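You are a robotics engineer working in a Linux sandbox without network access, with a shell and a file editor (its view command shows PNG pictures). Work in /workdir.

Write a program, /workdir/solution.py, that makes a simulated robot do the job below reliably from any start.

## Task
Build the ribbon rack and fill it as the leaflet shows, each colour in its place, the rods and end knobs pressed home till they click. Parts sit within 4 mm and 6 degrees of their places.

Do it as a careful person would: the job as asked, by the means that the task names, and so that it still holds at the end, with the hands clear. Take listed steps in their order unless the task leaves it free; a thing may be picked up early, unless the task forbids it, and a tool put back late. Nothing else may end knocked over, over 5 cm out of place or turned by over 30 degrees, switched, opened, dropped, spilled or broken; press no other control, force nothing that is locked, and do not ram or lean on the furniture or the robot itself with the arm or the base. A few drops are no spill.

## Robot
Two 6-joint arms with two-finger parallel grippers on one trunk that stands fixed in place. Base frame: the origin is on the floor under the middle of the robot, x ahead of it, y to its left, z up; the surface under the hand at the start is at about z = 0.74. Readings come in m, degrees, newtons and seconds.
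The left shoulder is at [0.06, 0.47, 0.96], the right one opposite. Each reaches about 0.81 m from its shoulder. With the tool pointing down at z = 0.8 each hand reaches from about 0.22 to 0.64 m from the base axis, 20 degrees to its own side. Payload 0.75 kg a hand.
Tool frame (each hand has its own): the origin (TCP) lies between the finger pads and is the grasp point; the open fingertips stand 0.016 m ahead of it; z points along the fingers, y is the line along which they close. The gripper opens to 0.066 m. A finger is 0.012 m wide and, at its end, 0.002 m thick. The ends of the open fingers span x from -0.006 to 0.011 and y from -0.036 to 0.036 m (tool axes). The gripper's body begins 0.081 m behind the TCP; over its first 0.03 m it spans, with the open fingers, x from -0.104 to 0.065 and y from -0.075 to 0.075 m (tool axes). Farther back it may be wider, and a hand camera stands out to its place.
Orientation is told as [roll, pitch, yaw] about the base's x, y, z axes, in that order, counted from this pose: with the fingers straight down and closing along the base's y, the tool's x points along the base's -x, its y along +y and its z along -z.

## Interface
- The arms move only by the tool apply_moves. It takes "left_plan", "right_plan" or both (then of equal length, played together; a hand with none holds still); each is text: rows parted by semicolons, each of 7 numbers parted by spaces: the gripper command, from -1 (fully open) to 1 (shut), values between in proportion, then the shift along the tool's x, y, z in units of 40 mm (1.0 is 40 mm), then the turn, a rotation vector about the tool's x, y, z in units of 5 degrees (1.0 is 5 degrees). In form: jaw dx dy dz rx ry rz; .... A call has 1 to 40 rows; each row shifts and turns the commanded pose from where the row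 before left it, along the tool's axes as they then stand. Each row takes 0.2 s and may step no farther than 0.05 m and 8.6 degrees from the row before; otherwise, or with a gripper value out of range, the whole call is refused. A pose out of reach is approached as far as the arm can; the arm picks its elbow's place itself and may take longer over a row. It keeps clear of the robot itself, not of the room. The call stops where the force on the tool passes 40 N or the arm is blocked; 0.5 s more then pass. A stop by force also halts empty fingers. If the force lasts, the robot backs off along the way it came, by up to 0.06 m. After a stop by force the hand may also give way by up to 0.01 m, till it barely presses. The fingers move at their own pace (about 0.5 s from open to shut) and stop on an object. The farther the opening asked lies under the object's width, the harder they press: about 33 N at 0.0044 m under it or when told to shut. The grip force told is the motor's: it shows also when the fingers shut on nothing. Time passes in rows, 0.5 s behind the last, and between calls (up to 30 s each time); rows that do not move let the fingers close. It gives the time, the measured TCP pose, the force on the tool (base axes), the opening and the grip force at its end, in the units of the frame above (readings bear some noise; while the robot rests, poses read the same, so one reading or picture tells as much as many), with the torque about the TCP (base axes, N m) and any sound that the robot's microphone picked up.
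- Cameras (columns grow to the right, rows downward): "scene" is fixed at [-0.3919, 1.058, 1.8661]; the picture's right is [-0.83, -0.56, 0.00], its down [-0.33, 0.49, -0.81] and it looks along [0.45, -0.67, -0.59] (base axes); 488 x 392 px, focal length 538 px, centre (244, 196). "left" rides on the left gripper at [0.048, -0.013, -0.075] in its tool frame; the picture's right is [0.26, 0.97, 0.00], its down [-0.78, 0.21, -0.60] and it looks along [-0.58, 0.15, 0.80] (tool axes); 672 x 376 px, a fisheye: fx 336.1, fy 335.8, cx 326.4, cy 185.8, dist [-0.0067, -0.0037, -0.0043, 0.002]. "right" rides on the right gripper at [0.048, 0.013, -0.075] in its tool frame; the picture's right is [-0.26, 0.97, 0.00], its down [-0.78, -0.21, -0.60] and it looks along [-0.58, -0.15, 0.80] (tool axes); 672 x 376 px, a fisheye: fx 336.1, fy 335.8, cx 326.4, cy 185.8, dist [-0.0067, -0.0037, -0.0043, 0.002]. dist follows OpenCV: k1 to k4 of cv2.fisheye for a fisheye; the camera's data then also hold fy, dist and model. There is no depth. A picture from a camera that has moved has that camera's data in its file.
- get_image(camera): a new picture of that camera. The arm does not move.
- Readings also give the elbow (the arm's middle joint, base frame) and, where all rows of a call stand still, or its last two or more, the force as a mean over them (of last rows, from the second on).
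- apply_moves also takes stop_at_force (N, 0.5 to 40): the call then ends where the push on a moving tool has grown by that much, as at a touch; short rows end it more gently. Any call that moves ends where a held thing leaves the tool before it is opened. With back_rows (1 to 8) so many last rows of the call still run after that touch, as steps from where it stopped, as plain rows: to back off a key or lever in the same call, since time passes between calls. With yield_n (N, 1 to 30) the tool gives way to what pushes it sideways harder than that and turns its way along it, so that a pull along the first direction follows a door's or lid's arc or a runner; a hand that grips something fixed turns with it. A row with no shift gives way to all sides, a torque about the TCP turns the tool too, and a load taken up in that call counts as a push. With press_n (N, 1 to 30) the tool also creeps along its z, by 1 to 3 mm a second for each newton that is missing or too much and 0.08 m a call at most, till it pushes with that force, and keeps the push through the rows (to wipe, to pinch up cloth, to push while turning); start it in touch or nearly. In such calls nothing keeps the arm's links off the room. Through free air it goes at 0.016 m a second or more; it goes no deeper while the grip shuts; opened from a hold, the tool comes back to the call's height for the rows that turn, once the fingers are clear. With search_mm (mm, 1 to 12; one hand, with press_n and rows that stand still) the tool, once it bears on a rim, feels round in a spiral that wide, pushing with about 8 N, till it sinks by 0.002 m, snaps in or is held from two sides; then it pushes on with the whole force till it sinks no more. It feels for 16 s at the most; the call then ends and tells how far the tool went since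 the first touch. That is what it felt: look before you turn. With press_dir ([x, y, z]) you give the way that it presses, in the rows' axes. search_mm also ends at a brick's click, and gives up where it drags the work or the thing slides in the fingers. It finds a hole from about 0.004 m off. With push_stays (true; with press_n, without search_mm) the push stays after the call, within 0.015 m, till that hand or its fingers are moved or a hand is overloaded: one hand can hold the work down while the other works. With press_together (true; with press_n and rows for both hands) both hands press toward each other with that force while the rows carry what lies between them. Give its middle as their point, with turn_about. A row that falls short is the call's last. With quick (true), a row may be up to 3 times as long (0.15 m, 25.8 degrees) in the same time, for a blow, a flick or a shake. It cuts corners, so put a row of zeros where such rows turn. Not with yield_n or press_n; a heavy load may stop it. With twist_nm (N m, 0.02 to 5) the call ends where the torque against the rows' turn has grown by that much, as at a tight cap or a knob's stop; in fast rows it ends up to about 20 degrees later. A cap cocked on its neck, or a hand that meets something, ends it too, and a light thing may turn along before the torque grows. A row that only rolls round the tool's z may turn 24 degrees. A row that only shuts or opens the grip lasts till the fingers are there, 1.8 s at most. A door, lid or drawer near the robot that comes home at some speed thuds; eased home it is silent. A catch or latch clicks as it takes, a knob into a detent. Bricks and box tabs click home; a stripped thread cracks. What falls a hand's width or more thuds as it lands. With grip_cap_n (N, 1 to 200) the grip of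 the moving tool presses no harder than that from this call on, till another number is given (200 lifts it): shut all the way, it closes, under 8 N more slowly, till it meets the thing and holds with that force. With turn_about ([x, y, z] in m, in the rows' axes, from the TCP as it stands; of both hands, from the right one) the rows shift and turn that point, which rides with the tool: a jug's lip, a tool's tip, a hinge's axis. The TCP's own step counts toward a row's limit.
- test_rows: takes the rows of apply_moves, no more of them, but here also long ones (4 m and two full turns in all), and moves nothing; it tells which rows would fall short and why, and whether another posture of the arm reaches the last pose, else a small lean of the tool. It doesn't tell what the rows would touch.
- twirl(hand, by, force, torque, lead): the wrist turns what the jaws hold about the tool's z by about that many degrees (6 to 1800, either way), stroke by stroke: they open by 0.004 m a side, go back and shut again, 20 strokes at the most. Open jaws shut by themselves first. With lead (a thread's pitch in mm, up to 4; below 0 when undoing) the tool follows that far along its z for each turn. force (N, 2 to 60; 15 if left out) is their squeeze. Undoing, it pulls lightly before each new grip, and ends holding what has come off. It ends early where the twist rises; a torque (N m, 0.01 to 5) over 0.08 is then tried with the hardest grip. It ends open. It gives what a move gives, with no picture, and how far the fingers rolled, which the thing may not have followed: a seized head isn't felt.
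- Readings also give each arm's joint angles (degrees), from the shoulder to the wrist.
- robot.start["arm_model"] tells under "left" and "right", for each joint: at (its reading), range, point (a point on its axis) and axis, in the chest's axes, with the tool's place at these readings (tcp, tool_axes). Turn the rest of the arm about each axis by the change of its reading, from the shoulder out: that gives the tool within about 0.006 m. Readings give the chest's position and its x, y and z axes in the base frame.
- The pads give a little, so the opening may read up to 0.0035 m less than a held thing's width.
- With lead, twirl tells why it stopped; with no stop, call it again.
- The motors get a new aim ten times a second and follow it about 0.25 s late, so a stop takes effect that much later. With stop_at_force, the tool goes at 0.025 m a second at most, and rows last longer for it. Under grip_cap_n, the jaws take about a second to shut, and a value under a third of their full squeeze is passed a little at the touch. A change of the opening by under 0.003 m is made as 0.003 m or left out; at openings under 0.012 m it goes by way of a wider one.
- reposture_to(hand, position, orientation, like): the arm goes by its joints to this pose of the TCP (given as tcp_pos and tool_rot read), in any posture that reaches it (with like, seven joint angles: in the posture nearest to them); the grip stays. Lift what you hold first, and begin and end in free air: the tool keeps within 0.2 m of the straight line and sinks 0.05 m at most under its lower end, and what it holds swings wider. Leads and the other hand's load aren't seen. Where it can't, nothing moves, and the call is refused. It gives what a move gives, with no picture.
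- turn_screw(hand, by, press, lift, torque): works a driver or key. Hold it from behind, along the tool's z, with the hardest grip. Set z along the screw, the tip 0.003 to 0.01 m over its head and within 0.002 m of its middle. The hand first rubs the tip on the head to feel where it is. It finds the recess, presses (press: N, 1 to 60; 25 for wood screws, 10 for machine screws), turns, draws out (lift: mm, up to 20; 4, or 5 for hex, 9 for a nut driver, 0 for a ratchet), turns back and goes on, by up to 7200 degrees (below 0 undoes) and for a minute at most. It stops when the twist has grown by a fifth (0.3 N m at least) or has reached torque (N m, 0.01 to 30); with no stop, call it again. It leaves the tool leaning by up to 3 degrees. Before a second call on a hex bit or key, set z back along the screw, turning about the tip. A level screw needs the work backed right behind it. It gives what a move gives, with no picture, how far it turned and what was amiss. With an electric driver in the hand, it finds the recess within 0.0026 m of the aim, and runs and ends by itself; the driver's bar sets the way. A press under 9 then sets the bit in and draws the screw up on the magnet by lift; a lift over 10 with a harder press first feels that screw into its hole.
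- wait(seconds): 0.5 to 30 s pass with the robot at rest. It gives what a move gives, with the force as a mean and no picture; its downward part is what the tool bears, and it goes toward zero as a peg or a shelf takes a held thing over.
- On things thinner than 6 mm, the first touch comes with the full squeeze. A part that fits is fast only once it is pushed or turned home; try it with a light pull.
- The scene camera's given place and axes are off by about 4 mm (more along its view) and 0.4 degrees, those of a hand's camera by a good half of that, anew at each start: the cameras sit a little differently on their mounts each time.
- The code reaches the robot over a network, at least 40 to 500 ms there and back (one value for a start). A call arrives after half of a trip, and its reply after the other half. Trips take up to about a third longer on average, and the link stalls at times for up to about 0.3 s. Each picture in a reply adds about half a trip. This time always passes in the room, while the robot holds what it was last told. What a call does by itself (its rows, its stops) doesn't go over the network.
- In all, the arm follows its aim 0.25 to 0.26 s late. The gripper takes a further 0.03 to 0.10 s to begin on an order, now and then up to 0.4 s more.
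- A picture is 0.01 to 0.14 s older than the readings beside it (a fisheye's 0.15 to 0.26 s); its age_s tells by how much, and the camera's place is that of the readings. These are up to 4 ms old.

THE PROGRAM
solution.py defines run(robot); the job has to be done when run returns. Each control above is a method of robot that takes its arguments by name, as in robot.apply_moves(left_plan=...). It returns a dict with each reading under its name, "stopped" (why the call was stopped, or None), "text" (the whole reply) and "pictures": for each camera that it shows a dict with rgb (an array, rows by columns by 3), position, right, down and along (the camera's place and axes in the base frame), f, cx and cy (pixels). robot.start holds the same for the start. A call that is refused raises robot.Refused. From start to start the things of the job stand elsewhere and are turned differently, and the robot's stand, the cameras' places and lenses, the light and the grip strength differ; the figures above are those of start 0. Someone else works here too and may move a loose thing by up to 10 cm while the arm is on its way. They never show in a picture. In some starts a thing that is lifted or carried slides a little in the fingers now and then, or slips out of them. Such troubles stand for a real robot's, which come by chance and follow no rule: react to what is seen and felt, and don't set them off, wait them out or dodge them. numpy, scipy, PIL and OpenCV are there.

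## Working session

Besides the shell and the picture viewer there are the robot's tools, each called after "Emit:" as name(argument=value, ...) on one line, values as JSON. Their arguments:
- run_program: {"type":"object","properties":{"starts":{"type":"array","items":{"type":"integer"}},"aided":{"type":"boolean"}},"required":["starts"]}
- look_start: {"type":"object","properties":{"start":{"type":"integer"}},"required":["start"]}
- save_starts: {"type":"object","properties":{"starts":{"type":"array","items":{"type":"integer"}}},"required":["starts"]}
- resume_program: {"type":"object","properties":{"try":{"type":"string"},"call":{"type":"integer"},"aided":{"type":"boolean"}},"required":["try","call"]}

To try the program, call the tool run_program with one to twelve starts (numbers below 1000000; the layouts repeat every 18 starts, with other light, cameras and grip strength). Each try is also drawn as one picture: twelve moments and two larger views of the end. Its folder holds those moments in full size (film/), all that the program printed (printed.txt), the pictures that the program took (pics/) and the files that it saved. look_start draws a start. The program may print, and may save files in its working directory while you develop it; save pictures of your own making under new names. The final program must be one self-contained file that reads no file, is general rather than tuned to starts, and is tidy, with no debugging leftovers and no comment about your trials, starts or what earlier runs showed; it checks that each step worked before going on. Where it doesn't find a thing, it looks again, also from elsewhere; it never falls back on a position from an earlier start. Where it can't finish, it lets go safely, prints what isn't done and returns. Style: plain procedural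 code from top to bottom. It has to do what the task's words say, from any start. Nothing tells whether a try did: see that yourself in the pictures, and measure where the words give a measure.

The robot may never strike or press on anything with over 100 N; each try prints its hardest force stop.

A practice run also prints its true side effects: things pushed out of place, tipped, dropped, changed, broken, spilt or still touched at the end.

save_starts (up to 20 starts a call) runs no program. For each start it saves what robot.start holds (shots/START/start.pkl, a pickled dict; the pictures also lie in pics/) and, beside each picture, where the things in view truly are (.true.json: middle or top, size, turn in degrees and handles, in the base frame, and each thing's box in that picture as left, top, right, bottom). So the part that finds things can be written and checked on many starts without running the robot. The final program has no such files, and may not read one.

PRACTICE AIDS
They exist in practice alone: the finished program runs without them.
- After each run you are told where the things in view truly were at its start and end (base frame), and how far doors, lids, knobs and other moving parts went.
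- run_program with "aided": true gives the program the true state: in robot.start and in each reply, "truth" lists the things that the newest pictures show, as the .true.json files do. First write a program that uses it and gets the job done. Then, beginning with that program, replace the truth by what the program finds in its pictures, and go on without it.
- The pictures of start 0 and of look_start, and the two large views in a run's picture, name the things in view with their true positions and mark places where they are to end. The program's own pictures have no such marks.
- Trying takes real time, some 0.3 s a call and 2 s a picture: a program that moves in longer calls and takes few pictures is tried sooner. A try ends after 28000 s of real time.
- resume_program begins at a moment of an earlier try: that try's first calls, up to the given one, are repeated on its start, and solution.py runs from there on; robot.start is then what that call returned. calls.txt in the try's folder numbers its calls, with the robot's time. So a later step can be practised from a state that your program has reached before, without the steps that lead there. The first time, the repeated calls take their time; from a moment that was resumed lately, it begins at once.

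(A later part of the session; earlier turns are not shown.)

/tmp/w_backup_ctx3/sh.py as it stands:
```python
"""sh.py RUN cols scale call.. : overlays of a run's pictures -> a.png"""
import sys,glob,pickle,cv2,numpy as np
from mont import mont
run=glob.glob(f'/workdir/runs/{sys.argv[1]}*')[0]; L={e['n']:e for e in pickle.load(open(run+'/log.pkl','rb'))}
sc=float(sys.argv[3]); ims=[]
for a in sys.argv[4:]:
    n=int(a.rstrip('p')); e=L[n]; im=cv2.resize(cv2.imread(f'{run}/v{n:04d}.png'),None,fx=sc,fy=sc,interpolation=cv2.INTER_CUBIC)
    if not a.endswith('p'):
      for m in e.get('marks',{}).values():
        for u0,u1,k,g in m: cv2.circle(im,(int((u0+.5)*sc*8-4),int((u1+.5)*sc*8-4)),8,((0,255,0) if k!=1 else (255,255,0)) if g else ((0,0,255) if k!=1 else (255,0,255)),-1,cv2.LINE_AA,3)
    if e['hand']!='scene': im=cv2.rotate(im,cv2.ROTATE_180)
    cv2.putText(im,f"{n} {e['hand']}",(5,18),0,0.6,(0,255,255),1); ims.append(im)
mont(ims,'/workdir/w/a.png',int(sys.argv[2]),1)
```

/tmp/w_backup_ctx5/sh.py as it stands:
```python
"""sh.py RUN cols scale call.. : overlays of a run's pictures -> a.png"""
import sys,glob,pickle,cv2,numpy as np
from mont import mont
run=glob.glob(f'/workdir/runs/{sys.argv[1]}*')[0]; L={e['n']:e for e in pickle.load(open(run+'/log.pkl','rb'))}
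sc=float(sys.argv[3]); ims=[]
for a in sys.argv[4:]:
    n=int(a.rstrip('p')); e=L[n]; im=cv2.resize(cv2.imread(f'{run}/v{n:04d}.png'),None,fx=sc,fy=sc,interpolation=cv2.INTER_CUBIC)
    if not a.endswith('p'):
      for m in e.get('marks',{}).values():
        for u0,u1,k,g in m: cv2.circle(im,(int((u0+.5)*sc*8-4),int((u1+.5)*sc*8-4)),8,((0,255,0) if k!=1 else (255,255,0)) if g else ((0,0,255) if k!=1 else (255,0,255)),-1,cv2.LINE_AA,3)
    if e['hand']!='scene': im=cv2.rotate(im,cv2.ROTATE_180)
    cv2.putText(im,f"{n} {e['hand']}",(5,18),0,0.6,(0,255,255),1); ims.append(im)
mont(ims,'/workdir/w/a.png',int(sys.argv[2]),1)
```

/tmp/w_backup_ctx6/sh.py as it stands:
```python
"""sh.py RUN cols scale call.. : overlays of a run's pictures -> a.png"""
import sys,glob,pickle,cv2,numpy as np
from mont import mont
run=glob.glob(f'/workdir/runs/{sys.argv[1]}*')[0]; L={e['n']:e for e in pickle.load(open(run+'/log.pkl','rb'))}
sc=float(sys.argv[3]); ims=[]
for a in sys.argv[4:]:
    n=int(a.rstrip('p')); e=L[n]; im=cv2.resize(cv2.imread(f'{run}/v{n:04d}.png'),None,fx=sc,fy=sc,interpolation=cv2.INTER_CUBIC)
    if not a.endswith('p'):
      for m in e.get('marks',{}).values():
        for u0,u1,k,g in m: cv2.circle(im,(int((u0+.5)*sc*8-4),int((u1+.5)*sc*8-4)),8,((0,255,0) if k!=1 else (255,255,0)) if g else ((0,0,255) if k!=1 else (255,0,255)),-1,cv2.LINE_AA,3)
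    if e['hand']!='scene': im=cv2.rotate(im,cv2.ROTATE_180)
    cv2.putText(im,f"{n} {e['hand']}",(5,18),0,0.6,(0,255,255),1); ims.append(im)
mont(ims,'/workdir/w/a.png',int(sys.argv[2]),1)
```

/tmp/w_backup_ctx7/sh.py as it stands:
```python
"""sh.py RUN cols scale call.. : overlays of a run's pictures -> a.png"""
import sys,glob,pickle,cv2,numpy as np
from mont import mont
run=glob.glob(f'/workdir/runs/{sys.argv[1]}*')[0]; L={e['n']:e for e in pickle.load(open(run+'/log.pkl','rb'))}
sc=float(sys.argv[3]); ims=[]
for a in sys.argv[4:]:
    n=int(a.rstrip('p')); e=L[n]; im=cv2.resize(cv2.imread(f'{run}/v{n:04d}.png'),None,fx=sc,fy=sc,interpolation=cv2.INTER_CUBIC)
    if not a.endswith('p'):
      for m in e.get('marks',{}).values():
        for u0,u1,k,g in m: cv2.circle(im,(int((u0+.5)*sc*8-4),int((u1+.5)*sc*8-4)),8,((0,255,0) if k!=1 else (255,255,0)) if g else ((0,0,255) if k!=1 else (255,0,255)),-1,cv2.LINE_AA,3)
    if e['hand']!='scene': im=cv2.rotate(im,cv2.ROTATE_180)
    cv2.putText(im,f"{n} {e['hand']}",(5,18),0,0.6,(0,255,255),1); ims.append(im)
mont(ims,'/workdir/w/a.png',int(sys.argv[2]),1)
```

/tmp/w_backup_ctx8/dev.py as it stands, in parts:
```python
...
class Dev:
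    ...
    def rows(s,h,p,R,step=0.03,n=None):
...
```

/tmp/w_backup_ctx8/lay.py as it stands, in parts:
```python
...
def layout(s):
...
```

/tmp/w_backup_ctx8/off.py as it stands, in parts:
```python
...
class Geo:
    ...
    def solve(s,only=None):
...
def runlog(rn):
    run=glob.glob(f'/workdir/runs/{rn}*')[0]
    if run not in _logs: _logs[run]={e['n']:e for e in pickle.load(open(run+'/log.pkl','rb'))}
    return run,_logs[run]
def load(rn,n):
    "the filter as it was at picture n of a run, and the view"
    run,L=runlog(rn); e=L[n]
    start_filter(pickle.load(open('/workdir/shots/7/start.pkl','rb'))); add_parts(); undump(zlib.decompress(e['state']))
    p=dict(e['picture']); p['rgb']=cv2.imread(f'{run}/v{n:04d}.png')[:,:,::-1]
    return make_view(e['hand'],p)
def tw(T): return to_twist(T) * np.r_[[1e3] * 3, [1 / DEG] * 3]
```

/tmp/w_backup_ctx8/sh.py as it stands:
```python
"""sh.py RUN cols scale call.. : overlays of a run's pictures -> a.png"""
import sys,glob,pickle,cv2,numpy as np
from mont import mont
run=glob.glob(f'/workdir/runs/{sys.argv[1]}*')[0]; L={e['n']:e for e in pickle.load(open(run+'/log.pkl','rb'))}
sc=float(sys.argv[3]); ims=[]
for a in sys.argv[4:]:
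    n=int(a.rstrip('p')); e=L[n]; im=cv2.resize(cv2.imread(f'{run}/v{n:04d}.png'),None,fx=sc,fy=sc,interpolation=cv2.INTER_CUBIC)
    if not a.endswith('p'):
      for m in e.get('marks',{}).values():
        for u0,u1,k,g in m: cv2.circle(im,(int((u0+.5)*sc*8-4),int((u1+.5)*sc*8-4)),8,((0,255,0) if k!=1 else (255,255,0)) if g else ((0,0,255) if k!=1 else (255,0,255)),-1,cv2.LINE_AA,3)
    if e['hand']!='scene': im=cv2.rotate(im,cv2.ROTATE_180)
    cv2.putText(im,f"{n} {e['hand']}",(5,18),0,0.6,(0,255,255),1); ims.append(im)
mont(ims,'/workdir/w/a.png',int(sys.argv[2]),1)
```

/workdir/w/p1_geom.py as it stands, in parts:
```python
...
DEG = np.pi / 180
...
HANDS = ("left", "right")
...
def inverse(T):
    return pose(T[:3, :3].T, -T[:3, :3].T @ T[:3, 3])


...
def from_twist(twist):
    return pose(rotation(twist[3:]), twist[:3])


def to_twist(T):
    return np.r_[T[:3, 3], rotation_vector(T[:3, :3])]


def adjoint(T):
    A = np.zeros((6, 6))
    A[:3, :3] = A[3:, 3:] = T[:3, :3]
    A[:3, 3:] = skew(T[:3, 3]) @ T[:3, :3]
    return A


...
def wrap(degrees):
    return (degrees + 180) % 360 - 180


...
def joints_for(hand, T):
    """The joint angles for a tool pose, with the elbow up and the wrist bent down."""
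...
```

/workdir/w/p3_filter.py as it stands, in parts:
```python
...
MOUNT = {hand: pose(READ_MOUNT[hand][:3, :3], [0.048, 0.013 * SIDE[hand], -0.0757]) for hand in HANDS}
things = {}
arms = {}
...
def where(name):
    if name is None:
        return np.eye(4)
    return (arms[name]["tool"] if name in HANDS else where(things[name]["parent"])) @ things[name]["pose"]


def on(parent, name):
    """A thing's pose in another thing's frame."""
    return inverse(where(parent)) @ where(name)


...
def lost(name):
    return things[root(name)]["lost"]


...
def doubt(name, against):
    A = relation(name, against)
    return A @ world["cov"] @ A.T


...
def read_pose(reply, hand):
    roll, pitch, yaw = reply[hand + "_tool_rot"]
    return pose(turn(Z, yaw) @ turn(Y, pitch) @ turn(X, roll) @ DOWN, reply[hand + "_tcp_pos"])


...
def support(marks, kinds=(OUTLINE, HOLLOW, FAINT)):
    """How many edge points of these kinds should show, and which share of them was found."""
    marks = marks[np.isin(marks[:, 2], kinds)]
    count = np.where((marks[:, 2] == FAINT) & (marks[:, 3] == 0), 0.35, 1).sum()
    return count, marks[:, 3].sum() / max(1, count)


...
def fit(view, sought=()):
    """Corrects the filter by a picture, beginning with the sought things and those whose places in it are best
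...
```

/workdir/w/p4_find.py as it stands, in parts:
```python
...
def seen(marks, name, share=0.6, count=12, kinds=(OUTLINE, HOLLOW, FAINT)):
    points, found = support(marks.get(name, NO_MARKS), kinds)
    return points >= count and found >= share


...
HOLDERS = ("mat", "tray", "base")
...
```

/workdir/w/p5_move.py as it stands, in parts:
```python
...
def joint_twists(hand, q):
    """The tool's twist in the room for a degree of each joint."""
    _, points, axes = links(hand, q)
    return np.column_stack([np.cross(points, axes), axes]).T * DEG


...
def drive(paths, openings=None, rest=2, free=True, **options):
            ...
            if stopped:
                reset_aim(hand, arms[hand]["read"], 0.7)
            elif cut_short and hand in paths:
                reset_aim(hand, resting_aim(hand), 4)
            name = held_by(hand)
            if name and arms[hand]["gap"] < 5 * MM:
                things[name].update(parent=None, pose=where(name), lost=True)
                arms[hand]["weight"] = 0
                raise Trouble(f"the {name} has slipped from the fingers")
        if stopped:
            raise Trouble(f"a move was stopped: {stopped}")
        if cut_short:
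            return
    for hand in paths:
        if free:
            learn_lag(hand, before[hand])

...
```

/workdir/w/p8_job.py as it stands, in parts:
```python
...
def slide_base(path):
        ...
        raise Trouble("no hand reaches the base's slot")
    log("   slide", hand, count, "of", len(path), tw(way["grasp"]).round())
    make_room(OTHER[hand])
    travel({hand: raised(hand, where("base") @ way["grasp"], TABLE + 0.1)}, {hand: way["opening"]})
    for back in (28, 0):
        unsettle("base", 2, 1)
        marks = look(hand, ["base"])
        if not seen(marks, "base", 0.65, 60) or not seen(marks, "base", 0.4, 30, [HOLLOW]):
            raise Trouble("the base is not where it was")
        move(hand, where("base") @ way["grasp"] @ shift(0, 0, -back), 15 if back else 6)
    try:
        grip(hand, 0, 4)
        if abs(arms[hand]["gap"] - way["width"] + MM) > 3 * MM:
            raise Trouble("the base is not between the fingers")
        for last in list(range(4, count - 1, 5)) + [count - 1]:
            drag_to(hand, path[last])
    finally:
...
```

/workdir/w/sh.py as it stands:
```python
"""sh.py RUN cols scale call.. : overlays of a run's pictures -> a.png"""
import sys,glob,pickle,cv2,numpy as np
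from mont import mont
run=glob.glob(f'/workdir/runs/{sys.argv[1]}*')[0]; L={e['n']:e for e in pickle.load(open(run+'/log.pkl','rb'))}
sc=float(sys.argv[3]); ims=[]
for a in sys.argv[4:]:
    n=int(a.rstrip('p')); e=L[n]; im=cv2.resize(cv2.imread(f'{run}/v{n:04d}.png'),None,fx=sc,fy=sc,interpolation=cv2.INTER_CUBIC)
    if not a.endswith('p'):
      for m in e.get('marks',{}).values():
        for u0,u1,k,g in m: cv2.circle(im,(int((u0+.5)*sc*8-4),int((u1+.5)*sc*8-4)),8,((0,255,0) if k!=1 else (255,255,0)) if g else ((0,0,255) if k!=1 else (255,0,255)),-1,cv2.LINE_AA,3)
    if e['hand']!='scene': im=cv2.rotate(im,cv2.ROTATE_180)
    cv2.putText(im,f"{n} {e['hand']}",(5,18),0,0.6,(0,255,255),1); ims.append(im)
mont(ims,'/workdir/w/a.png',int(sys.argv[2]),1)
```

```bash
cd /workdir/w; cat > t34.py <<'E'
# backlash: the corrections by pictures, per joint, against the change of the joints' last direction
from off import *
import sys
rn=sys.argv[1]; run,L=runlog(rn); lim=int(sys.argv[2])
sign={h:np.zeros(6) for h in HANDS}; q={h:None for h in HANDS}; last={h:None for h in HANDS}; rows=[]
for n,e in L.items():
    if n>lim: break
    if e['name']=='apply_moves':
        for h in HANDS:
            qq=joints_for(h,read_pose(e['reply'],h))
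            if h+'_plan' in e['kw']:
                w=e['ways'][h]; sign[h]=np.where(w!=0,w,sign[h])
            q[h]=qq
    elif e['name']=='get_image' and n>20:
        h=e['hand']; v=load(rn,n)
        refs=[r for r in HOLDERS if r in e.get('marks',{}) and seen(e['marks'],r,0.8,50)]
        if refs:
            r=refs[-1]; T0=on(r,h); W=where(r); fit(v,[r]); 
            if seen(v['marks'],r,0.8,50):
                d=to_twist(W@on(r,h)@inverse(W@T0)); dq=np.linalg.solve(joint_twists(h,q[h]),d)
                if last[h] is not None and 20<q[h][4]: rows.append((h,sign[h]-last[h],dq,d,q[h],W@T0))
        last[h]=sign[h].copy()
for h in HANDS:
    R=[r for r in rows if r[0]==h]
    # regress the tool's displacement (mm at the tool, and degrees x 3) on the joints' twists
    A=[];b=[]
    for _,ds,dq,d,qq,T in R:
        M=np.diag(np.r_[[1e3]*3,[3/DEG]*3])@adjoint(inverse(T))
        A.append(M@joint_twists(h,qq)*ds); b.append(M@d)
    A=np.vstack(A); b=np.concatenate(b); x=np.linalg.lstsq(A,b,rcond=None)[0]
    print(rn,h,len(R),'play',x.round(2),'rms %.2f -> %.2f'%(b.std(),(b-A@x).std()))
E
(python3 t34.py 028_start261 216; python3 t34.py 028_start255 220) > /tmp/o1 2>&1 & (python3 t34.py 028_start260 220; python3 t34.py 028_start264 220) > /tmp/o2 2>&1; wait; cat /tmp/o1 /tmp/o2
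```

```text
028_start261 left 37 play [ 0.03 -0.04 -0.03  0.05 -0.03  0.04] rms 0.96 -> 0.93
028_start261 right 30 play [-0.   -0.01 -0.01 -0.01  0.04 -0.03] rms 0.46 -> 0.46
028_start255 left 36 play [-0.   -0.   -0.01  0.03 -0.01  0.16] rms 0.86 -> 0.83
028_start255 right 25 play [-0.   -0.03 -0.03 -0.01  0.01 -0.01] rms 0.25 -> 0.24
028_start260 left 33 play [-0.   -0.   -0.    0.03 -0.02  0.08] rms 0.62 -> 0.61
028_start260 right 20 play [-0.02 -0.02 -0.03  0.02 -0.    0.02] rms 0.30 -> 0.27
028_start264 left 30 play [ 0.    0.01 -0.    0.02  0.02  0.1 ] rms 0.51 -> 0.49
028_start264 right 20 play [ 0.01 -0.04 -0.07 -0.08 -0.01 -0.06] rms 0.68 -> 0.65
```

```bash
cd /workdir/w; cat > t35.py <<'E'
from off import *
import sys
rn=sys.argv[1]; run,L=runlog(rn); h=sys.argv[2]
for n,e in L.items():
    if e['name']=='get_image' and e['hand']==h and int(sys.argv[3])<=n<=int(sys.argv[4]):
        v=load(rn,n); r='base'
        if lost(r): continue
        T0=on(r,h); D=doubt(h,r); W=where(r); e0=arms[h]['errors'].copy(); fit(v)
        d=to_twist(inverse(T0)@on(r,h))
        print(n,'q',joints_for(h,arms[h]['read']).round(),'corr',tw(from_twist(d)).round(1),'sd',(np.sqrt(np.diag(D))*np.r_[[1e3]*3,[1/DEG]*3]).round(1),'m %.1f'%np.sqrt(d@np.linalg.solve(D,d)),' '.join(f"{k}:{support(v['marks'][k])[0]:.0f}/{support(v['marks'][k])[1]:.2f}" for k in HOLDERS if k in v['marks']))
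E
python3 t35.py 028_start261 left 1 140
```

```text
17 q [51. 20. 88.  2. 52. -1.] corr [-11.6   8.    4.3  -0.3   0.2   1.5] sd [6.5 6.8 5.6 0.4 0.5 0.9] m 3.4 mat:27/0.52 tray:33/0.88 base:187/0.87
19 q [ 38. -23. 135.   2.  60.   0.] corr [ 6.5 -4.4  0.8  0.  -0.1 -0.5] sd [2.  2.8 2.6 0.3 0.3 0.3] m 3.6 mat:69/0.94 base:89/0.85
21 q [ 39.  35.  74.   7.  64. -36.] corr [-3.6  3.9 -1.5 -0.2  0.1  0.4] sd [1.6 1.4 1.4 0.3 0.3 0.3] m 3.9 mat:90/0.51 tray:21/0.86 base:180/0.76
23 q [48. 36. 73. -3. 64. 37.] corr [-0.2 -0.4 -0.3  0.1 -0.  -0. ] sd [1.4 1.6 1.  0.3 0.3 0.3] m 0.7 mat:16/0.00 tray:6/1.00 base:162/0.58
25 q [ 56. -12. 124.  -6.  63.  62.] corr [-0.1  1.8  0.1 -0.3 -0.   0. ] sd [1.9 1.7 1.1 0.3 0.3 0.3] m 1.9 mat:34/0.97 base:36/0.75
27 q [ 41.   5. 122.   8.  46. -41.] corr [ 3.6  2.6 -0.2 -0.4  0.2 -0.4] sd [1.6 1.3 1.3 0.3 0.3 0.3] m 4.2 mat:46/0.65 tray:29/1.00 base:161/0.89
30 q [ 52.  49.  61. -27.  55.  68.] corr [ 0.  -2.1  0.6  0.5 -0.2 -0.2] sd [2.9 2.6 1.7 0.6 0.3 0.9] m 2.3 mat:24/0.88 tray:7/0.00 base:136/0.76
32 q [ 54.  50.  68. -31.  49.  76.] corr [ 0.3 -0.2  0.3  0.  -0.1 -0.1] sd [2.5 2.2 1.5 0.6 0.2 0.9] m 0.8 
36 q [ 54.  49.  75. -33.  40.  71.] corr [ 1.  -0.2  0.6 -0.1 -0.1 -0.2] sd [2.5 2.5 1.7 0.4 0.4 0.5] m 1.1 
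38 q [ 54.  45.  84. -34.  32.  63.] corr [ 0.7  0.1  0.1 -0.   0.  -0.1] sd [2.2 1.9 1.5 0.4 0.3 0.5] m 0.7 
42 q [ 58.  40.  85. -34.  42.  78.] corr [ 0.1 -0.1  0.1  0.  -0.1 -0.1] sd [4.1 4.  2.4 0.8 0.2 1.3] m 0.4 
44 q [ 18.   3. 118.  -9.  35.  24.] corr [-3.7  0.4 -1.   0.4 -0.2 -0.1] sd [2.1 1.2 1.3 0.2 0.3 0.3] m 3.6 mat:55/0.96
46 q [ 18.   9. 118. -12.  29.  27.] corr [-0.7 -0.1 -1.   0.2  0.  -0.1] sd [1.8 1.1 1.1 0.2 0.2 0.3] m 1.8 mat:54/0.54
54 q [ 53.  43.  55. -18.  66.  53.] corr [-2.3  0.6  0.8 -0.2 -0.1 -0.5] sd [2.1 2.3 1.2 0.3 0.2 0.5] m 2.1 mat:49/0.96 tray:22/0.95 base:57/0.05
57 q [ 54.  42.  61. -19.  61.  56.] corr [-1.1 -0.5  0.7 -0.  -0.2  0.1] sd [1.3 1.3 0.8 0.2 0.2 0.4] m 1.7 mat:47/0.62 tray:27/0.96 base:76/1.00
60 q [ 54.  43.  62. -19.  59.  57.] corr [-0.   0.7 -0.1 -0.1  0.  -0.3] sd [1.1 1.1 0.7 0.2 0.2 0.3] m 1.1 mat:47/0.62 tray:29/0.97 base:79/1.00
63 q [ 54.  43.  62. -19.  59.  57.] corr [-0.1  0.1  0.1 -0.   0.  -0.1] sd [1.1 1.1 0.6 0.2 0.1 0.3] m 0.3 mat:47/0.60 tray:31/0.97 base:82/1.00
66 q [ 54.  44.  61. -19.  60.  57.] corr [-0.3  0.2  0.2 -0.  -0.  -0.1] sd [1.1 1.1 0.6 0.2 0.1 0.3] m 0.5 mat:46/0.59 tray:33/0.97 base:81/1.00
69 q [ 54.  45.  62. -20.  58.  58.] corr [-0.2  0.2  0.1 -0.1  0.  -0.1] sd [1.1 1.1 0.7 0.2 0.2 0.3] m 0.5 mat:26/0.88 tray:35/0.97 base:81/1.00
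72 q [ 56.  39.  64. -19.  63.  58.] corr [ 0.1 -0.2  0.5 -0.1 -0.1 -0.1] sd [1.7 1.7 1.  0.3 0.2 0.5] m 1.0 mat:47/0.62 tray:27/0.96 base:85/1.00
74 q [   5.   44.   71.   35.   66. -101.] corr [-1.8 -3.3 -3.1 -0.2 -0.5 -0.4] sd [1.6 2.1 1.1 0.3 0.3 0.3] m 4.6 mat:68/0.96 tray:13/1.00 base:10/0.90
76 q [   7.   50.   69.   36.   63. -101.] corr [-1.  -0.7 -1.3 -0.1  0.  -0. ] sd [1.1 1.5 0.9 0.2 0.2 0.3] m 2.3 mat:81/0.98 tray:13/1.00 base:6/0.83
82 q [ 46.  22.  79.  33.  53. -97.] corr [-0.  0.  0. -0. -0. -0.] sd [1.4 1.5 1.  0.3 0.3 0.3] m 0.0 tray:69/0.04 base:36/0.03
92 q [ 38.  22.  96.  86.  47. -67.] corr [-2.2 -2.5 -3.1  0.1  0.2  0.3] sd [1.2 1.5 1.4 0.4 0.3 0.3] m 4.6 tray:37/0.95 base:29/1.00
102 q [ 77.  21.  95. -29.  58.  87.] corr [-1.6  0.5  2.6 -0.  -0.3  0. ] sd [1.7 2.4 1.1 0.3 0.2 0.5] m 2.8 mat:28/1.00 tray:24/1.00 base:115/1.00
104 q [ 77.  21.  94. -29.  58.  87.] corr [ 0.1  0.   0.2  0.  -0.  -0. ] sd [1.  1.5 0.6 0.2 0.1 0.3] m 0.6 mat:28/1.00 tray:25/0.96 base:111/1.00
107 q [ 77.  21.  94. -29.  58.  87.] corr [-0.  -0.   0.2  0.  -0.  -0. ] sd [1.  1.5 0.6 0.2 0.1 0.3] m 0.5 mat:28/1.00 tray:23/1.00 base:110/0.99
110 q [ 77.  21.  94. -29.  58.  87.] corr [-0.   0.2  0.1  0.  -0.   0. ] sd [1.  1.5 0.6 0.2 0.1 0.3] m 0.3 mat:28/1.00 tray:25/1.00 base:104/0.97
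113 q [ 77.  21.  94. -29.  58.  87.] corr [-0.   0.1  0.1  0.  -0.   0.1] sd [1.  1.5 0.6 0.2 0.1 0.3] m 0.3 mat:28/1.00 tray:25/1.00 base:96/1.00
116 q [  33.   34.  109.   88.   47. -133.] corr [ 1.9  0.6 -2.5 -0.1  0.7  0.2] sd [1.4 2.1 1.6 0.5 0.3 0.4] m 3.2 base:153/0.98
118 q [  36.   36.  106.   90.   45. -131.] corr [ 0.2 -0.5 -0.1 -0.   0.2  0.1] sd [1.1 1.9 1.5 0.5 0.2 0.3] m 1.0 base:145/0.97
130 q [ 13.  35.  83.  19.  60. -87.] corr [-0.7  1.2 -1.2  0.1  0.   0. ] sd [1.2 1.5 0.8 0.2 0.2 0.3] m 2.0 mat:98/1.00 tray:9/1.00 base:21/1.00
132 q [ 14.  40.  83.  20.  55. -88.] corr [-0.6  0.4 -0.3  0.   0.  -0. ] sd [0.9 1.3 0.7 0.2 0.2 0.3] m 1.0 mat:94/1.00 tray:8/1.00 base:38/0.97
138 q [  45.   21.   81.   38.   51. -102.] corr [-0. -0.  0. -0. -0. -0.] sd [1.  1.2 0.9 0.3 0.2 0.3] m 0.0 tray:59/0.08 base:20/0.00
```

```bash
cd /workdir/w; sed -n '1,44p' ../runs/028_start261/log.txt | grep see | sed -E 's/ (s[0-9]+):[0-9]+\/[0-9.]+//g' | cut -c1-210; python3 sh.py 028_start261 2 1 17 21 23 60
```

```text
  #2 l see 
  #2 l see try mat 1 [461. 357. 740.  -0.   0.  -1.] mat:65/0.91 up:119/0.96 rod1:43/0.97 rod2:39/1.00 rod3:36/0.99 knob1:16/0.94 knob2:16/1.00 knob3:6/1.00
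  #3 r see 
  #3 r see try tray 1 [ 460. -351.  740.   -0.   -0.    4.] tray:111/0.98
  #5 l see mat:109/0.83 up:102/0.99 rod1:43/0.93 rod2:38/0.87 rod3:35/0.89 knob1:16/0.94 knob2:20/0.70
  #6 r see tray:83/0.95
  #8 l see mat:57/0.74 up:94/1.00 rod1:38/0.95 rod2:37/0.92 rod3:34/0.94 knob1:18/1.00 knob2:16/0.88 knob3:16/0.94
  #9 r see tray:108/0.98
  #11 r see tray:55/0.96 mat:24/0.67
  #11 r see try base 4 [481. -69. 768.  -0.  -0.   0.] mat:24/0.67 tray:55/0.96 base:173/0.93 rod1:25/0.00 rod2:18/0.00
  #13 r see tray:50/0.98 base:165/1.00 knob1:11/0.00 knob2:19/0.11 knob3:22/0.05
  #15 r see try base 4 [481. -70. 768.  -0.  -0.   0.] mat:20/0.50 tray:54/0.94 base:161/0.95 rod1:14/0.00
  #17 l see try base 4 [480. -70. 768.  -0.  -0.   0.] mat:27/0.56 tray:33/0.91 base:187/0.86 rod1:37/0.08 rod2:24/0.00
  #19 l see mat:69/0.94 base:89/0.85 up:17/0.94 rod1:42/0.78 rod2:39/0.77 rod3:35/0.89 knob1:20/0.95 knob2:25/0.56 knob3:24/0.71
  #19 l see try bar 6 [477.  66. 775.  -1.  -0.  92.] mat:69/0.94 base:68/0.94 bar:60/0.76 up:17/0.94 rod1:42/0.73 rod2:39/0.77 rod3:35/0.89 knob1:20/0.95 knob2:25/0.52 knob3:24/0.71
  #21 l see mat:90/0.51 tray:21/0.86 base:180/0.76 bar:100/0.02 rod1:45/0.36
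  #21 l see try bar 6 [508. 194. 779.   0.   0. 130.] mat:90/0.51 tray:22/0.86 base:227/0.82 rod1:43/0.00
  #23 l see mat:16/0.00 tray:6/1.00 base:162/0.58 up:11/0.18 rod2:33/0.21 rod3:47/0.11 knob1:30/0.13 knob2:34/0.18 knob3:33/0.15
  #23 l see try bar 6 [477.  17. 775. -69.  69.  69.] mat:16/0.00 tray:7/1.00 base:108/0.91 bar:99/0.55 up:11/0.18 rod2:33/0.18 rod3:48/0.12 knob1:30/0.13 knob2:35/0.17 knob3:31/0.10
  #25 l see mat:34/0.97 base:36/0.75 up:88/0.98 rod1:43/0.88 rod2:39/0.95 rod3:34/0.97 knob1:20/0.95 knob2:19/0.95 knob3:20/1.00
  #25 l see try bar 6 [323. 165. 778.   1.  -2.  28.] mat:34/0.97 base:36/0.78 bar:44/0.98 up:88/0.98 rod1:43/0.86 rod2:39/0.95 rod3:34/0.94 knob1:20/0.95 knob2:19/0.95 knob3:20/1.00
  #27 l see mat:47/0.79 tray:30/1.00 base:161/0.86 bar:86/0.97 rod1:58/0.31 rod2:68/0.37 rod3:63/0.38 knob1:30/0.53 knob2:30/0.07 knob3:24/0.12
  #30 l see mat:24/0.88 tray:7/0.00 base:131/0.95 up:19/0.89 rod1:54/0.91 rod2:44/0.93 rod3:35/0.97
  #32 l see base:138/0.99 up:9/0.44 rod2:8/0.88 rod3:34/0.85 knob3:10/1.00
```

View /workdir/w/a.png

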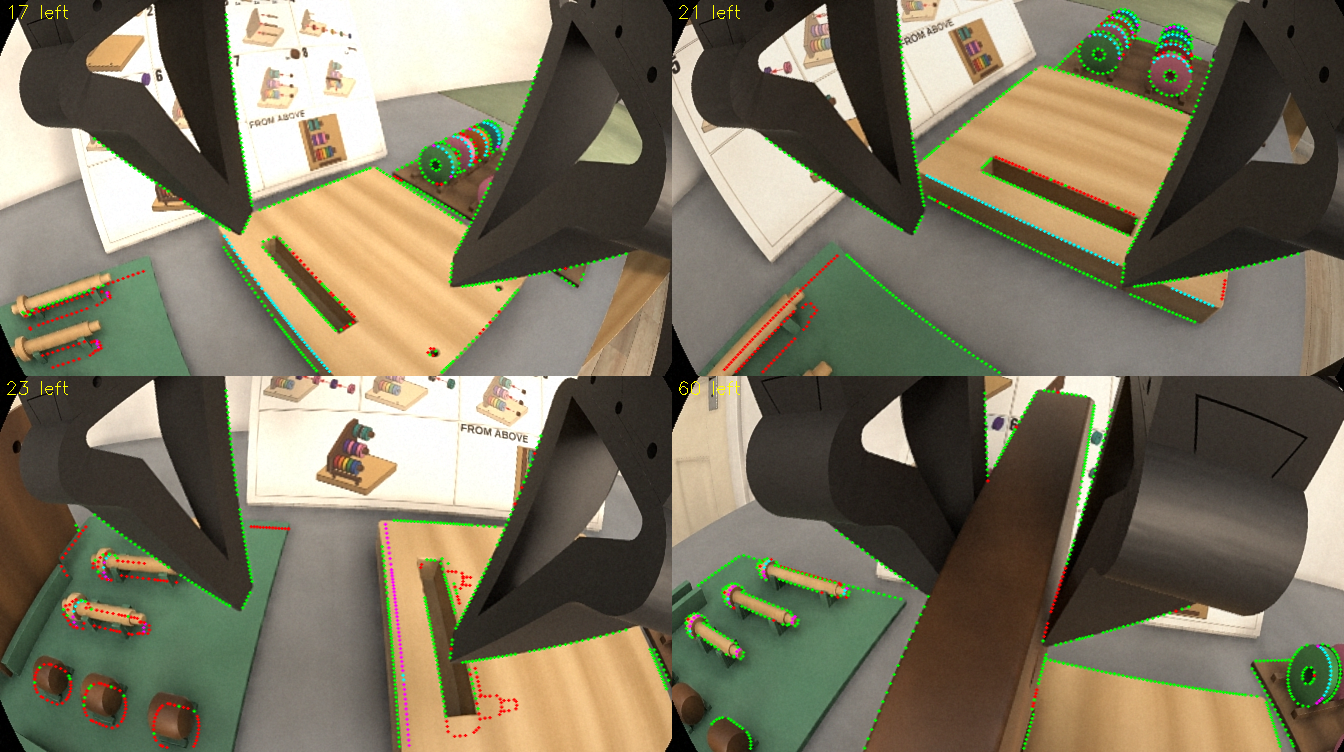

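```bash
cd /workdir/w; python3 sh.py 028_start261 2 1 2 5 8 11; python3 - <<'E'
from off import *
for n in (5,8,17,19,74,130):
    v=load('028_start261',n); print(n,'eye',tw(inverse(MOUNT['left'])@things['left eye']['pose']).round(2),'err',(arms['left']['errors']*np.r_[[1/DEG]*10,[1e3]*6,[1/DEG]*3]).round(1),'mat',tw(where('mat')).round(1))
E
```

```text
5 eye [ 0.85  0.12  0.46 -0.08  0.26 -0.13] err [ 0.1 -0.2  0.2 -1.6  0.2  0.3  0.  -0.  -0.   0.  -4.2 -4.6 -0.2  0.7 -0.7 -0.  -0.2 -0.2 -0. ] mat [461.2 356.7 740.   -0.    0.   -1.3]
8 eye [ 0.83  0.11  0.46 -0.08  0.27 -0.14] err [ 0.3 -0.1  0.1 -1.7  0.2  0.6  0.  -0.  -0.   0.  -4.  -4.7 -0.1  0.3 -0.2  0.2 -0.1 -0.2 -0.1] mat [461.2 357.2 740.   -0.    0.   -1.1]
17 eye [ 0.8   0.1   0.46 -0.09  0.28 -0.13] err [ 0.3  0.1 -0.2 -1.8  0.6  0.1 -0.   0.1  0.   0.1 -4.8 -5.5 -0.7  1.3  0.4  0.6  0.  -0.3 -0. ] mat [460.7 355.4 740.   -0.    0.   -1.7]
19 eye [ 0.78  0.09  0.48 -0.09  0.3  -0.14] err [ -0.1  -0.   -0.6  -2.    1.1  -1.4  -0.3   0.1  -0.1   0.   -0.1 -15.2  -1.9   0.9   5.2   1.5   0.2  -0.2   0.1] mat [462.6 354.8 740.    0.    0.   -2.9]
74 eye [ 0.75  0.1   0.43 -0.08  0.32 -0.14] err [ -0.1  -0.7   1.2  -2.    0.3  -0.6  -0.4   0.5  -0.6   1.3  -2.7 -17.4   0.1   5.1   7.1  -0.1   0.   -0.2   0.1] mat [462.4 354.1 739.9   0.    0.   -1.9]
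130 eye [ 0.73  0.11  0.43 -0.07  0.33 -0.14] err [ -0.2  -0.8   1.5  -1.8   0.   -0.2  -0.5   0.7   0.1   1.   -4.3 -14.1   2.4   3.5   3.9   1.9  -0.2  -0.1   0.4] mat [464.5 354.8 739.9   0.    0.1  -2. ]
```

View /workdir/w/a.png

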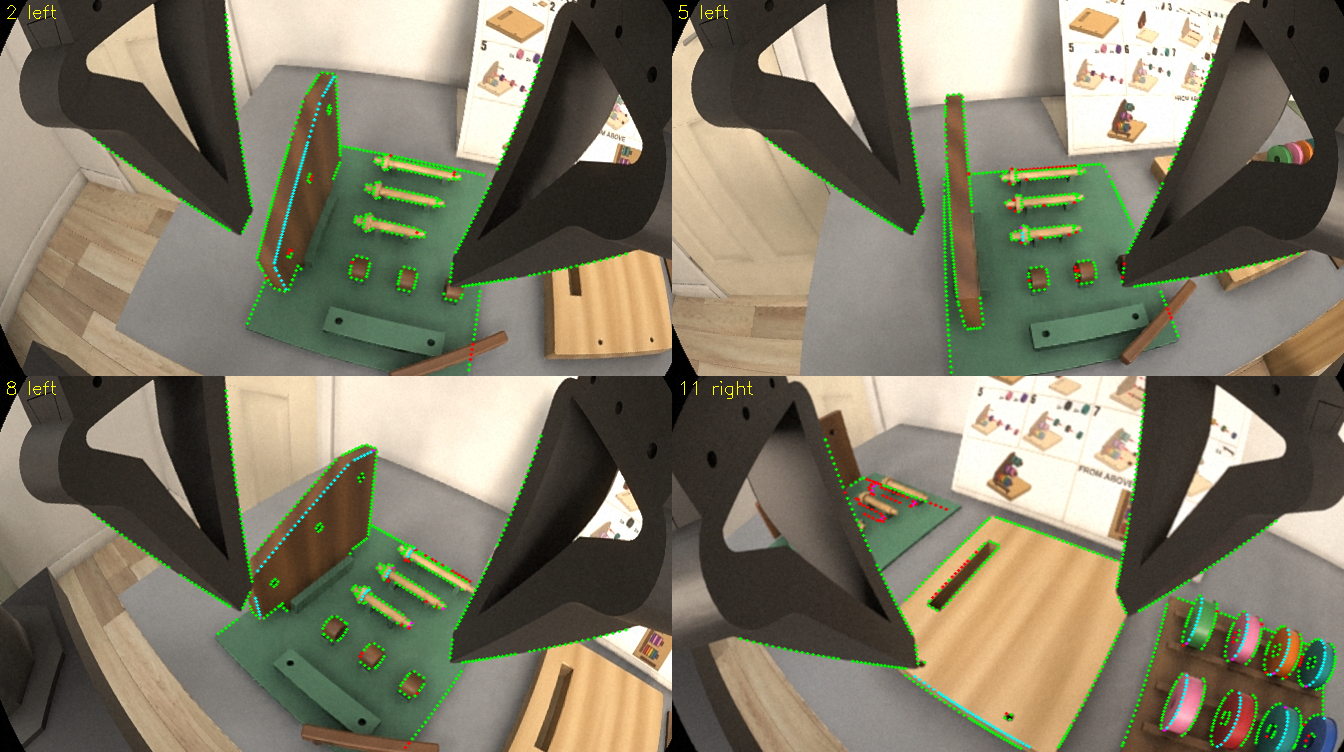

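```bash
cd /workdir; ls shots | head -40 | tr '\n' ' '; python3 - <<'E'
import json,glob
for f in glob.glob('/workdir/shots/9/pics/*scene*.true.json'):
    d=json.load(open(f)); d=d if isinstance(d,list) else d.get('things',d)
    for t in d:
        if 'spool' not in t['name']: print({k:v for k,v in t.items() if k in('name','middle','top','turn','size')})
E
cd w; python3 - <<'E'
from off import *
for n in (8,11,13,15,17,19,21,30,44):
    v=load('028_start261',n); print(n,'mat',tw(where('mat')).round(1),'up',tw(where('upright'))[:3].round(1),'rod1',tw(where('rod 1'))[:3].round(1),'base',tw(where('base')).round(1),'tray',tw(where('tray')).round(1))
E
```

```text
0 1 10 101 102 103 104 105 106 107 108 109 11 110 111 112 113 114 115 116 117 118 119 12 120 13 14 15 16 17 2 3 4 5 6 7 8 9 {'name': 'rack base', 'size': [0.22, 0.24, 0.028]}
{'name': 'rack upright', 'size': [0.2, 0.164, 0.018]}
{'name': 'guide bar', 'size': [0.128, 0.014, 0.04]}
{'name': 'long rod', 'size': [0.022, 0.022, 0.124]}
8 mat [461.2 357.2 740.   -0.    0.   -1.1] up [460.9 356.3 769.3] rod1 [579.6 288.6 762.3] base [0. 0. 0. 0. 0. 0.] tray [ 459.7 -349.4  740.    -0.    -0.     4.1]
11 mat [461.4 357.  740.   -0.    0.   -1.4] up [461.2 356.  769.3] rod1 [579.5 287.8 762.3] base [459.5 -44.4 740.    0.    0.    0. ] tray [ 459.8 -349.4  740.    -0.    -0.     4. ]
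13 mat [460.8 355.8 740.   -0.    0.   -1.7] up [460.5 354.8 769.3] rod1 [578.5 286.  762.3] base [481.2 -69.4 768.   -0.   -0.    0.3] tray [ 460.7 -349.   740.     0.     0.     4. ]
15 mat [460.7 355.2 740.   -0.    0.   -1.7] up [460.4 354.3 769.3] rod1 [578.3 285.3 762.3] base [481.  -69.6 768.   -0.   -0.    0.3] tray [ 460.5 -348.8  740.    -0.     0.     3.9]
17 mat [460.7 355.4 740.   -0.    0.   -1.7] up [460.5 354.4 769.3] rod1 [578.3 285.5 762.3] base [481.  -69.5 768.   -0.   -0.    0.3] tray [ 460.5 -348.9  740.    -0.     0.     3.9]
19 mat [462.6 354.8 740.    0.    0.   -2.9] up [462.3 353.8 769.3] rod1 [578.7 282.5 762.2] base [480.5 -70.  768.   -0.   -0.    0.3] tray [ 459.9 -349.4  740.    -0.     0.     3.9]
21 mat [463.  352.5 740.    0.   -0.   -2.5] up [462.7 351.5 769.3] rod1 [579.7 281.1 762.3] base [478.7 -66.5 768.   -0.    0.    0.4] tray [ 458.2 -345.8  740.    -0.     0.     3.9]
30 mat [461.6 352.7 740.    0.    0.   -2.6] up [461.3 351.6 769.3] rod1 [578.1 281.  762.1] base [477.3 -66.  768.1  -0.1   0.    0.7] tray [ 458.3 -345.4  740.    -0.     0.     4.2]
44 mat [461.1 354.2 740.    0.    0.   -2.5] up [460.9 353.1 769.2] rod1 [577.8 282.8 762.1] base [410.3 -55.9 768.    0.    0.   -6.5] tray [ 459.6 -345.   740.    -0.    -0.     4.4]
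```

```bash
cd /workdir; python3 - <<'E'
import json,glob
for f in glob.glob('/workdir/shots/9/pics/*scene*.true.json'):
    d=json.load(open(f)); print(str(d)[:1500])
E
cat w/lay.py; python3 w/lay.py | sed -n '10p'
```

```text
{'time_s': 0.0, 'things': [{'name': 'rack base', 'centre': [0.471, -0.061, 0.754], 'size': [0.22, 0.24, 0.028], 'yaw': -88.0, 'tilt': 0, 'foot_top_z': [0.74, 0.768], 'box': [215, 166, 311, 235]}, {'name': 'rack upright', 'centre': [0.467, 0.356, 0.828], 'size': [0.2, 0.164, 0.018], 'yaw': -2.0, 'tilt': 90, 'foot_top_z': [0.746, 0.91], 'box': [159, 99, 206, 154]}, {'name': 'ribbon spool', 'centre': [0.455, -0.313, 0.774], 'size': [0.056, 0.056, 0.018], 'yaw': 5.0, 'tilt': 90, 'foot_top_z': [0.746, 0.802], 'box': [308, 230, 324, 249]}, {'name': 'ribbon spool', 'centre': [0.558, -0.359, 0.774], 'size': [0.056, 0.056, 0.018], 'yaw': 5.0, 'tilt': 90, 'foot_top_z': [0.746, 0.802], 'box': [342, 222, 357, 240]}, {'name': 'ribbon spool', 'centre': [0.357, -0.322, 0.774], 'size': [0.056, 0.056, 0.018], 'yaw': 5.0, 'tilt': 90, 'foot_top_z': [0.746, 0.802], 'box': [289, 249, 305, 268]}, {'name': 'ribbon spool', 'centre': [0.547, -0.248, 0.774], 'size': [0.056, 0.056, 0.018], 'yaw': 5.0, 'tilt': 90, 'foot_top_z': [0.746, 0.802], 'box': [313, 205, 327, 223]}, {'name': 'ribbon spool', 'centre': [0.465, -0.424, 0.774], 'size': [0.056, 0.056, 0.018], 'yaw': 5.0, 'tilt': 90, 'foot_top_z': [0.746, 0.802], 'box': [339, 249, 354, 268]}, {'name': 'ribbon spool', 'centre': [0.362, -0.377, 0.774], 'size': [0.056, 0.056, 0.018], 'yaw': 5.0, 'tilt': 90, 'foot_top_z': [0.746, 0.802], 'box': [304, 258, 320, 278]}, {'name': 'ribbon spool', 'centre': [0.552, -0.303, 0.774], 'size': [0.056, 0.056, 0.018], 
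import json,glob,numpy as np
def layout(s):
    T={}
    sp={}
    for f in glob.glob(f'/workdir/shots/{s}/pics/*.true.json'):
        t=json.load(open(f)); t=t if isinstance(t,list) else t['things']
        for o in t:
            if 'spool' in o['name']: sp[tuple(o['centre'])]=o
            else: T[o['name']]=o
    return T,list(sp.values())
if __name__=='__main__':
  import cv2
  ims=[]
  for s in range(18):
    T,sp=layout(s); b=T['rack base']; u=T['rack upright']; g=T.get('guide bar')
    c=np.array([o['centre'] for o in sp]); yaw=b['yaw']+90; a=np.radians(yaw); R=np.array([[np.cos(a),-np.sin(a)],[np.sin(a),np.cos(a)]])
    slot=b['centre'][:2]+R@[.0143,.075]
    print(s,'base',b['centre'][:2],'yaw',(yaw+180)%360-180,'slotL/R %.2f %.2f'%(np.hypot(*(slot-[.06,.47])),np.hypot(*(slot-[.06,-.47]))),'up',u['centre'][:2],u['yaw'],'tray',c.mean(0)[:2].round(3),len(sp),sp[0]['yaw'],'bar',g and (g['centre'],g['yaw'],g['tilt']))
    im=np.full((330,520,3),255,np.uint8); P=lambda p:(np.stack([(0.55-p[...,1])*430,(0.75-p[...,0])*430],-1)).astype(np.int32)
    def rect(c,yaw,xs,ys,col):
        a=np.radians(yaw); R=np.array([[np.cos(a),-np.sin(a)],[np.sin(a),np.cos(a)]])
        cv2.polylines(im,[P(np.array([[xs[0],ys[0]],[xs[1],ys[0]],[xs[1],ys[1]],[xs[0],ys[1]]])@R.T+c[:2])],True,col,1)
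    rect(b['centre'],yaw,(-.12,.12),(-.11,.11),(0,120,200)); rect(b['centre'],yaw,(-.046,.074),(.066,.084),(0,0,0))
    rect(u['centre'],u['yaw'],(-.15,.15),(-.2215,.0285),(0,150,0)); rect(u['centre'],u['yaw'],(-.1,.1),(-.009,.009),(0,0,0))
    rect(c.mean(0),(sp[0]['yaw']+45)%90-45,(-.15,.15),(-.12,.12),(100,0,100))
    if g: rect(g['centre'],g['yaw'],(-.064,.064),(-.007,.007),(0,0,255))
    for y in(.47,-.47): cv2.circle(im,tuple(P(np.array([.06,y]))),int(.59*430),(200,200,200),1)
    cv2.putText(im,str(s),(5,20),0,0.7,(0,0,0),2); ims.append(im[:270])
  from mont import mont
  mont(ims,'/workdir/w/a.png',4,0.9)
9 base [0.471, -0.061] yaw 2.0 slotL/R 0.62 0.64 up [0.467, 0.356] -2.0 tray [ 0.457 -0.34 ] 12 5.0 bar ([0.332, 0.169, 0.76], 118.0, 0)
```

```bash
cd /workdir/w; cat > t36.py <<'E'
from off import *
from lay import layout
for run in sorted(glob.glob('/workdir/runs/02[78]*')):
    rn=run.split('/')[-1]; k=int(rn.split('start')[1])%18; _,L=runlog(rn); T,sp=layout(k)
    n=min(n for n,e in L.items() if e['name']=='get_image' and n>9)
    v=load(rn,n); u=T['rack upright']; c=np.mean([o['centre'] for o in sp],0)
    a=tw(where('upright')); t=tw(where('tray'))
    print(rn,'left err',(a[:2]-np.array(u['centre'][:2])*1e3).round(),round(wrap(a[5]-u['yaw']),1),' right err',(t[:2]-c[:2]*1e3).round(),round((t[5]-sp[0]['yaw']+45)%90-45,1),len(sp),
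      'sd',*[(np.sqrt(np.diag(doubt(x,None)))*np.r_[[1e3]*3,[1/DEG]*3])[[0,1,5]].round(1) for x in ('mat','tray')])
E
python3 t36.py
```

```text
027_start235 left err [ 14. -11.] -2.4  right err [ 3. -0.] -1.4 12 sd [5.1 5.1 1.2] [4.4 5.  1.3]
027_start236 left err [ 5. -7.] -1.6  right err [ 4. -4.] -1.2 12 sd [5.  5.4 1.2] [4.6 5.  1.4]
027_start237 left err [  1. -10.] -1.6  right err [1. 2.] 1.1 12 sd [5.1 5.1 1.2] [4.6 5.  1.4]
027_start238 left err [-10.  16.] 2.8  right err [-4.  4.] 0.9 12 sd [5.1 5.6 1.1] [4.5 5.3 1.4]
027_start241 left err [-4. -2.] -0.2  right err [ 3. -7.] -1.7 12 sd [5.  5.1 1.1] [4.4 4.8 1.4]
027_start243 left err [-4. -1.] 0.1  right err [ 4. -9.] -0.8 12 sd [5.2 5.3 1.2] [4.5 5.3 1.4]
027_start244 left err [-8. 11.] 3.0  right err [-5. -7.] -0.7 12 sd [5.  5.3 1.1] [4.8 5.5 1.3]
027_start245 left err [14. 10.] -0.1  right err [-2. -1.] 1.3 12 sd [5.1 5.3 1.1] [4.4 5.1 1.4]
027_start246 left err [ 6. 10.] 0.8  right err [-1.  3.] 0.8 12 sd [5.1 5.1 1.1] [4.4 4.9 1.3]
027_start247 left err [ -0. -15.] -1.4  right err [-0. -7.] -0.5 12 sd [5.4 5.1 1.1] [4.6 5.4 1.2]
027_start249 left err [0. 6.] -0.0  right err [ 0. -7.] -1.9 12 sd [4.6 5.  1.1] [4.4 5.  1.4]
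027_start250 left err [-2.  7.] 0.9  right err [-1.  3.] 1.3 12 sd [4.7 4.9 1. ] [4.4 4.8 1.4]
028_start252 left err [ 0. -0.] 0.7  right err [ 0. -4.] -0.8 12 sd [4.8 5.  1.2] [4.4 5.  1.4]
028_start254 left err [ 6. -6.] -1.6  right err [ 5. -5.] -1.5 12 sd [5.2 5.1 1.2] [4.5 5.1 1.4]
028_start255 left err [  2. -10.] -1.7  right err [0. 0.] 1.1 12 sd [4.9 5.  1.2] [4.4 5.1 1.4]
028_start257 left err [-4. -1.] 0.7  right err [-1. -4.] -0.1 12 sd [5.3 4.8 1.1] [4.4 4.8 1.2]
028_start258 left err [ 9. -5.] -2.5  right err [ 1. -5.] -1.2 12 sd [5.  5.  1.2] [4.6 5.2 1.3]
028_start260 left err [ 6. -4.] -0.4  right err [-2. 10.] 1.6 12 sd [5.4 4.7 1.2] [4.5 5.1 1.4]
028_start261 left err [-6.  0.] 0.7  right err [ 2. -9.] -1.0 12 sd [5.1 5.  1.2] [4.5 5.2 1.4]
028_start262 left err [-7. 11.] 2.8  right err [-5. -5.] -0.6 12 sd [4.9 5.4 1.2] [4.6 5.4 1.4]
028_start264 left err [8. 9.] 0.0  right err [-1.  2.] 0.6 12 sd [5.  4.8 1.2] [4.5 5.  1.3]
028_start266 left err [-19.   4.] 1.8  right err [-1.  1.] 0.5 12 sd [5.2 5.2 1.1] [4.4 5.1 1.2]
028_start267 left err [-1.  7.] 0.4  right err [ 1. -7.] -1.7 12 sd [4.7 5.1 1.1] [4.4 4.9 1.4]
028_start269 left err [ -9. -15.] 0.1  right err [  7. -10.] -0.3 12 sd [4.8 4.8 1. ] [4.5 4.7 1.3]
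```

```bash
cd /workdir/runs; ls | sed 's/_start.*//' | uniq -c | tail -14 | tr '\n' ';'; echo; for r in 02[0-9]_*; do t=$(grep -E "TROUBLE|GIVEN" $r/log.txt | sed -E 's/TROUBLE (.*) the \1 /\1 /; s/is not where it was/moved/; s/has slipped from the fingers/SLIP/; s/TROUBLE //' | uniq -c | sed -E 's/^ +//' | tr '\n' ';' | cut -c1-200); [ -n "$t" ] && echo "$r $t"; done
```

```text
      1 014;      1 015;      1 016;      1 017;      1 018;      1 019;      4 020;      4 022;      6 023;      4 024;      1 025;     12 026;     12 027;     12 028;
023_start0 2 knob 1 has not clicked;2 knob 1 does not lie in the fingers as it did;1 knob 1 moved;1 knob 1 does not lie in the fingers as it did;1 GIVEN UP the knob 1 would not go in;
023_start1 1 GIVEN UP the base would not come within reach;
023_start12 1 spool 6 does not line up with its place;2 knob 3 is not between the fingers;6 bar the rack moved;1 GIVEN UP the bar would not go in;
023_start2 1 rod 3 catches at its place;5 rod 3 has not clicked;1 GIVEN UP the rod 3 would not go in;
023_start3 1 upright SLIP;5 upright there is no way to carry the upright;1 GIVEN UP the upright would not go in;
023_start5 1 rod 2 has not clicked;1 bar moved;
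026_start217 1 spool 6 stops short of its place;6 bar there is no way to carry the bar;1 GIVEN UP the bar would not go in;
026_start218 1 upright the rack moved;2 upright does not lie in the fingers as it did;3 upright there is no way to carry the upright;1 GIVEN UP the upright would not go in;
026_start219 2 rod 1 catches at its place;1 rod 1 has not clicked;1 rod 1 catches at its place;1 bar does not line up with its place;1 bar a move was stopped: stopped in row 7 (left hand): the force on the tool pa
026_start220 6 bar there is no way to carry the bar;1 GIVEN UP the bar would not go in;
026_start222 1 bar does not line up with its place;1 bar a move was stopped: stopped in row 7 (left hand): the force on the tool passed its limit at 40 N (the readings are from after the stop); the commanded pose 
026_start224 1 bar moved;
026_start229 6 bar there is no way to carry the bar;1 GIVEN UP the bar would not go in;
026_start230 1 bar moved;
026_start232 1 knob 3 moved;2 knob 3 catches at its place;6 bar there is no way to carry the bar;1 GIVEN UP the bar would not go in;
026_start233 6 spool 6 does not line up with its place;1 GIVEN UP the spool 6 would not go in;
027_start236 6 bar there is no way to carry the bar;1 GIVEN UP the bar would not go in;
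027_start237 1 bar stops short of its place;
027_start238 1 bar moved;
027_start241 1 bar catches at its place;
027_start243 2 bar catches at its place;1 bar does not line up with its place;1 bar catches at its place;2 bar the right hand has not got where it should;1 GIVEN UP the bar would not go in;
027_start244 2 bar catches at its place;
027_start245 2 bar there is no way to hold the bar for its place;2 bar catches at its place;
027_start246 1 bar is not seen in its place;5 bar moved;1 GIVEN UP the bar would not go in;
027_start247 1 spool 4 the right hand has not got where it should;1 spool 4 a move was stopped: stopped in row 12 (right hand): the force on the tool passed its limit at 40 N (the readings are from after the stop)
027_start249 2 bar stops short of its place;
028_start252 1 knob 2 there is no way to hold the knob 2 for its place;3 knob 2 moved;1 knob 2 there is no way to hold the knob 2 for its place;1 knob 2 moved;1 GIVEN UP the knob 2 would not go in;
028_start260 6 bar moved;1 GIVEN UP the bar would not go in;
028_start261 1 rod 1 moved;1 rod 2 SLIP;5 rod 2 there is no way to carry the rod 2;1 GIVEN UP the rod 2 would not go in;
028_start262 2 knob 1 moved;4 knob 1 there is no way to hold the knob 1 for its place;1 GIVEN UP the knob 1 would not go in;
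028_start266 1 bar moved;
028_start267 1 knob 2 moved;1 knob 2 does not lie in the fingers as it did;4 knob 2 catches at its place;1 GIVEN UP the knob 2 would not go in;
028_start269 1 spool 6 does not line up with its place;
```

View /workdir/runs/028_start261/film.png

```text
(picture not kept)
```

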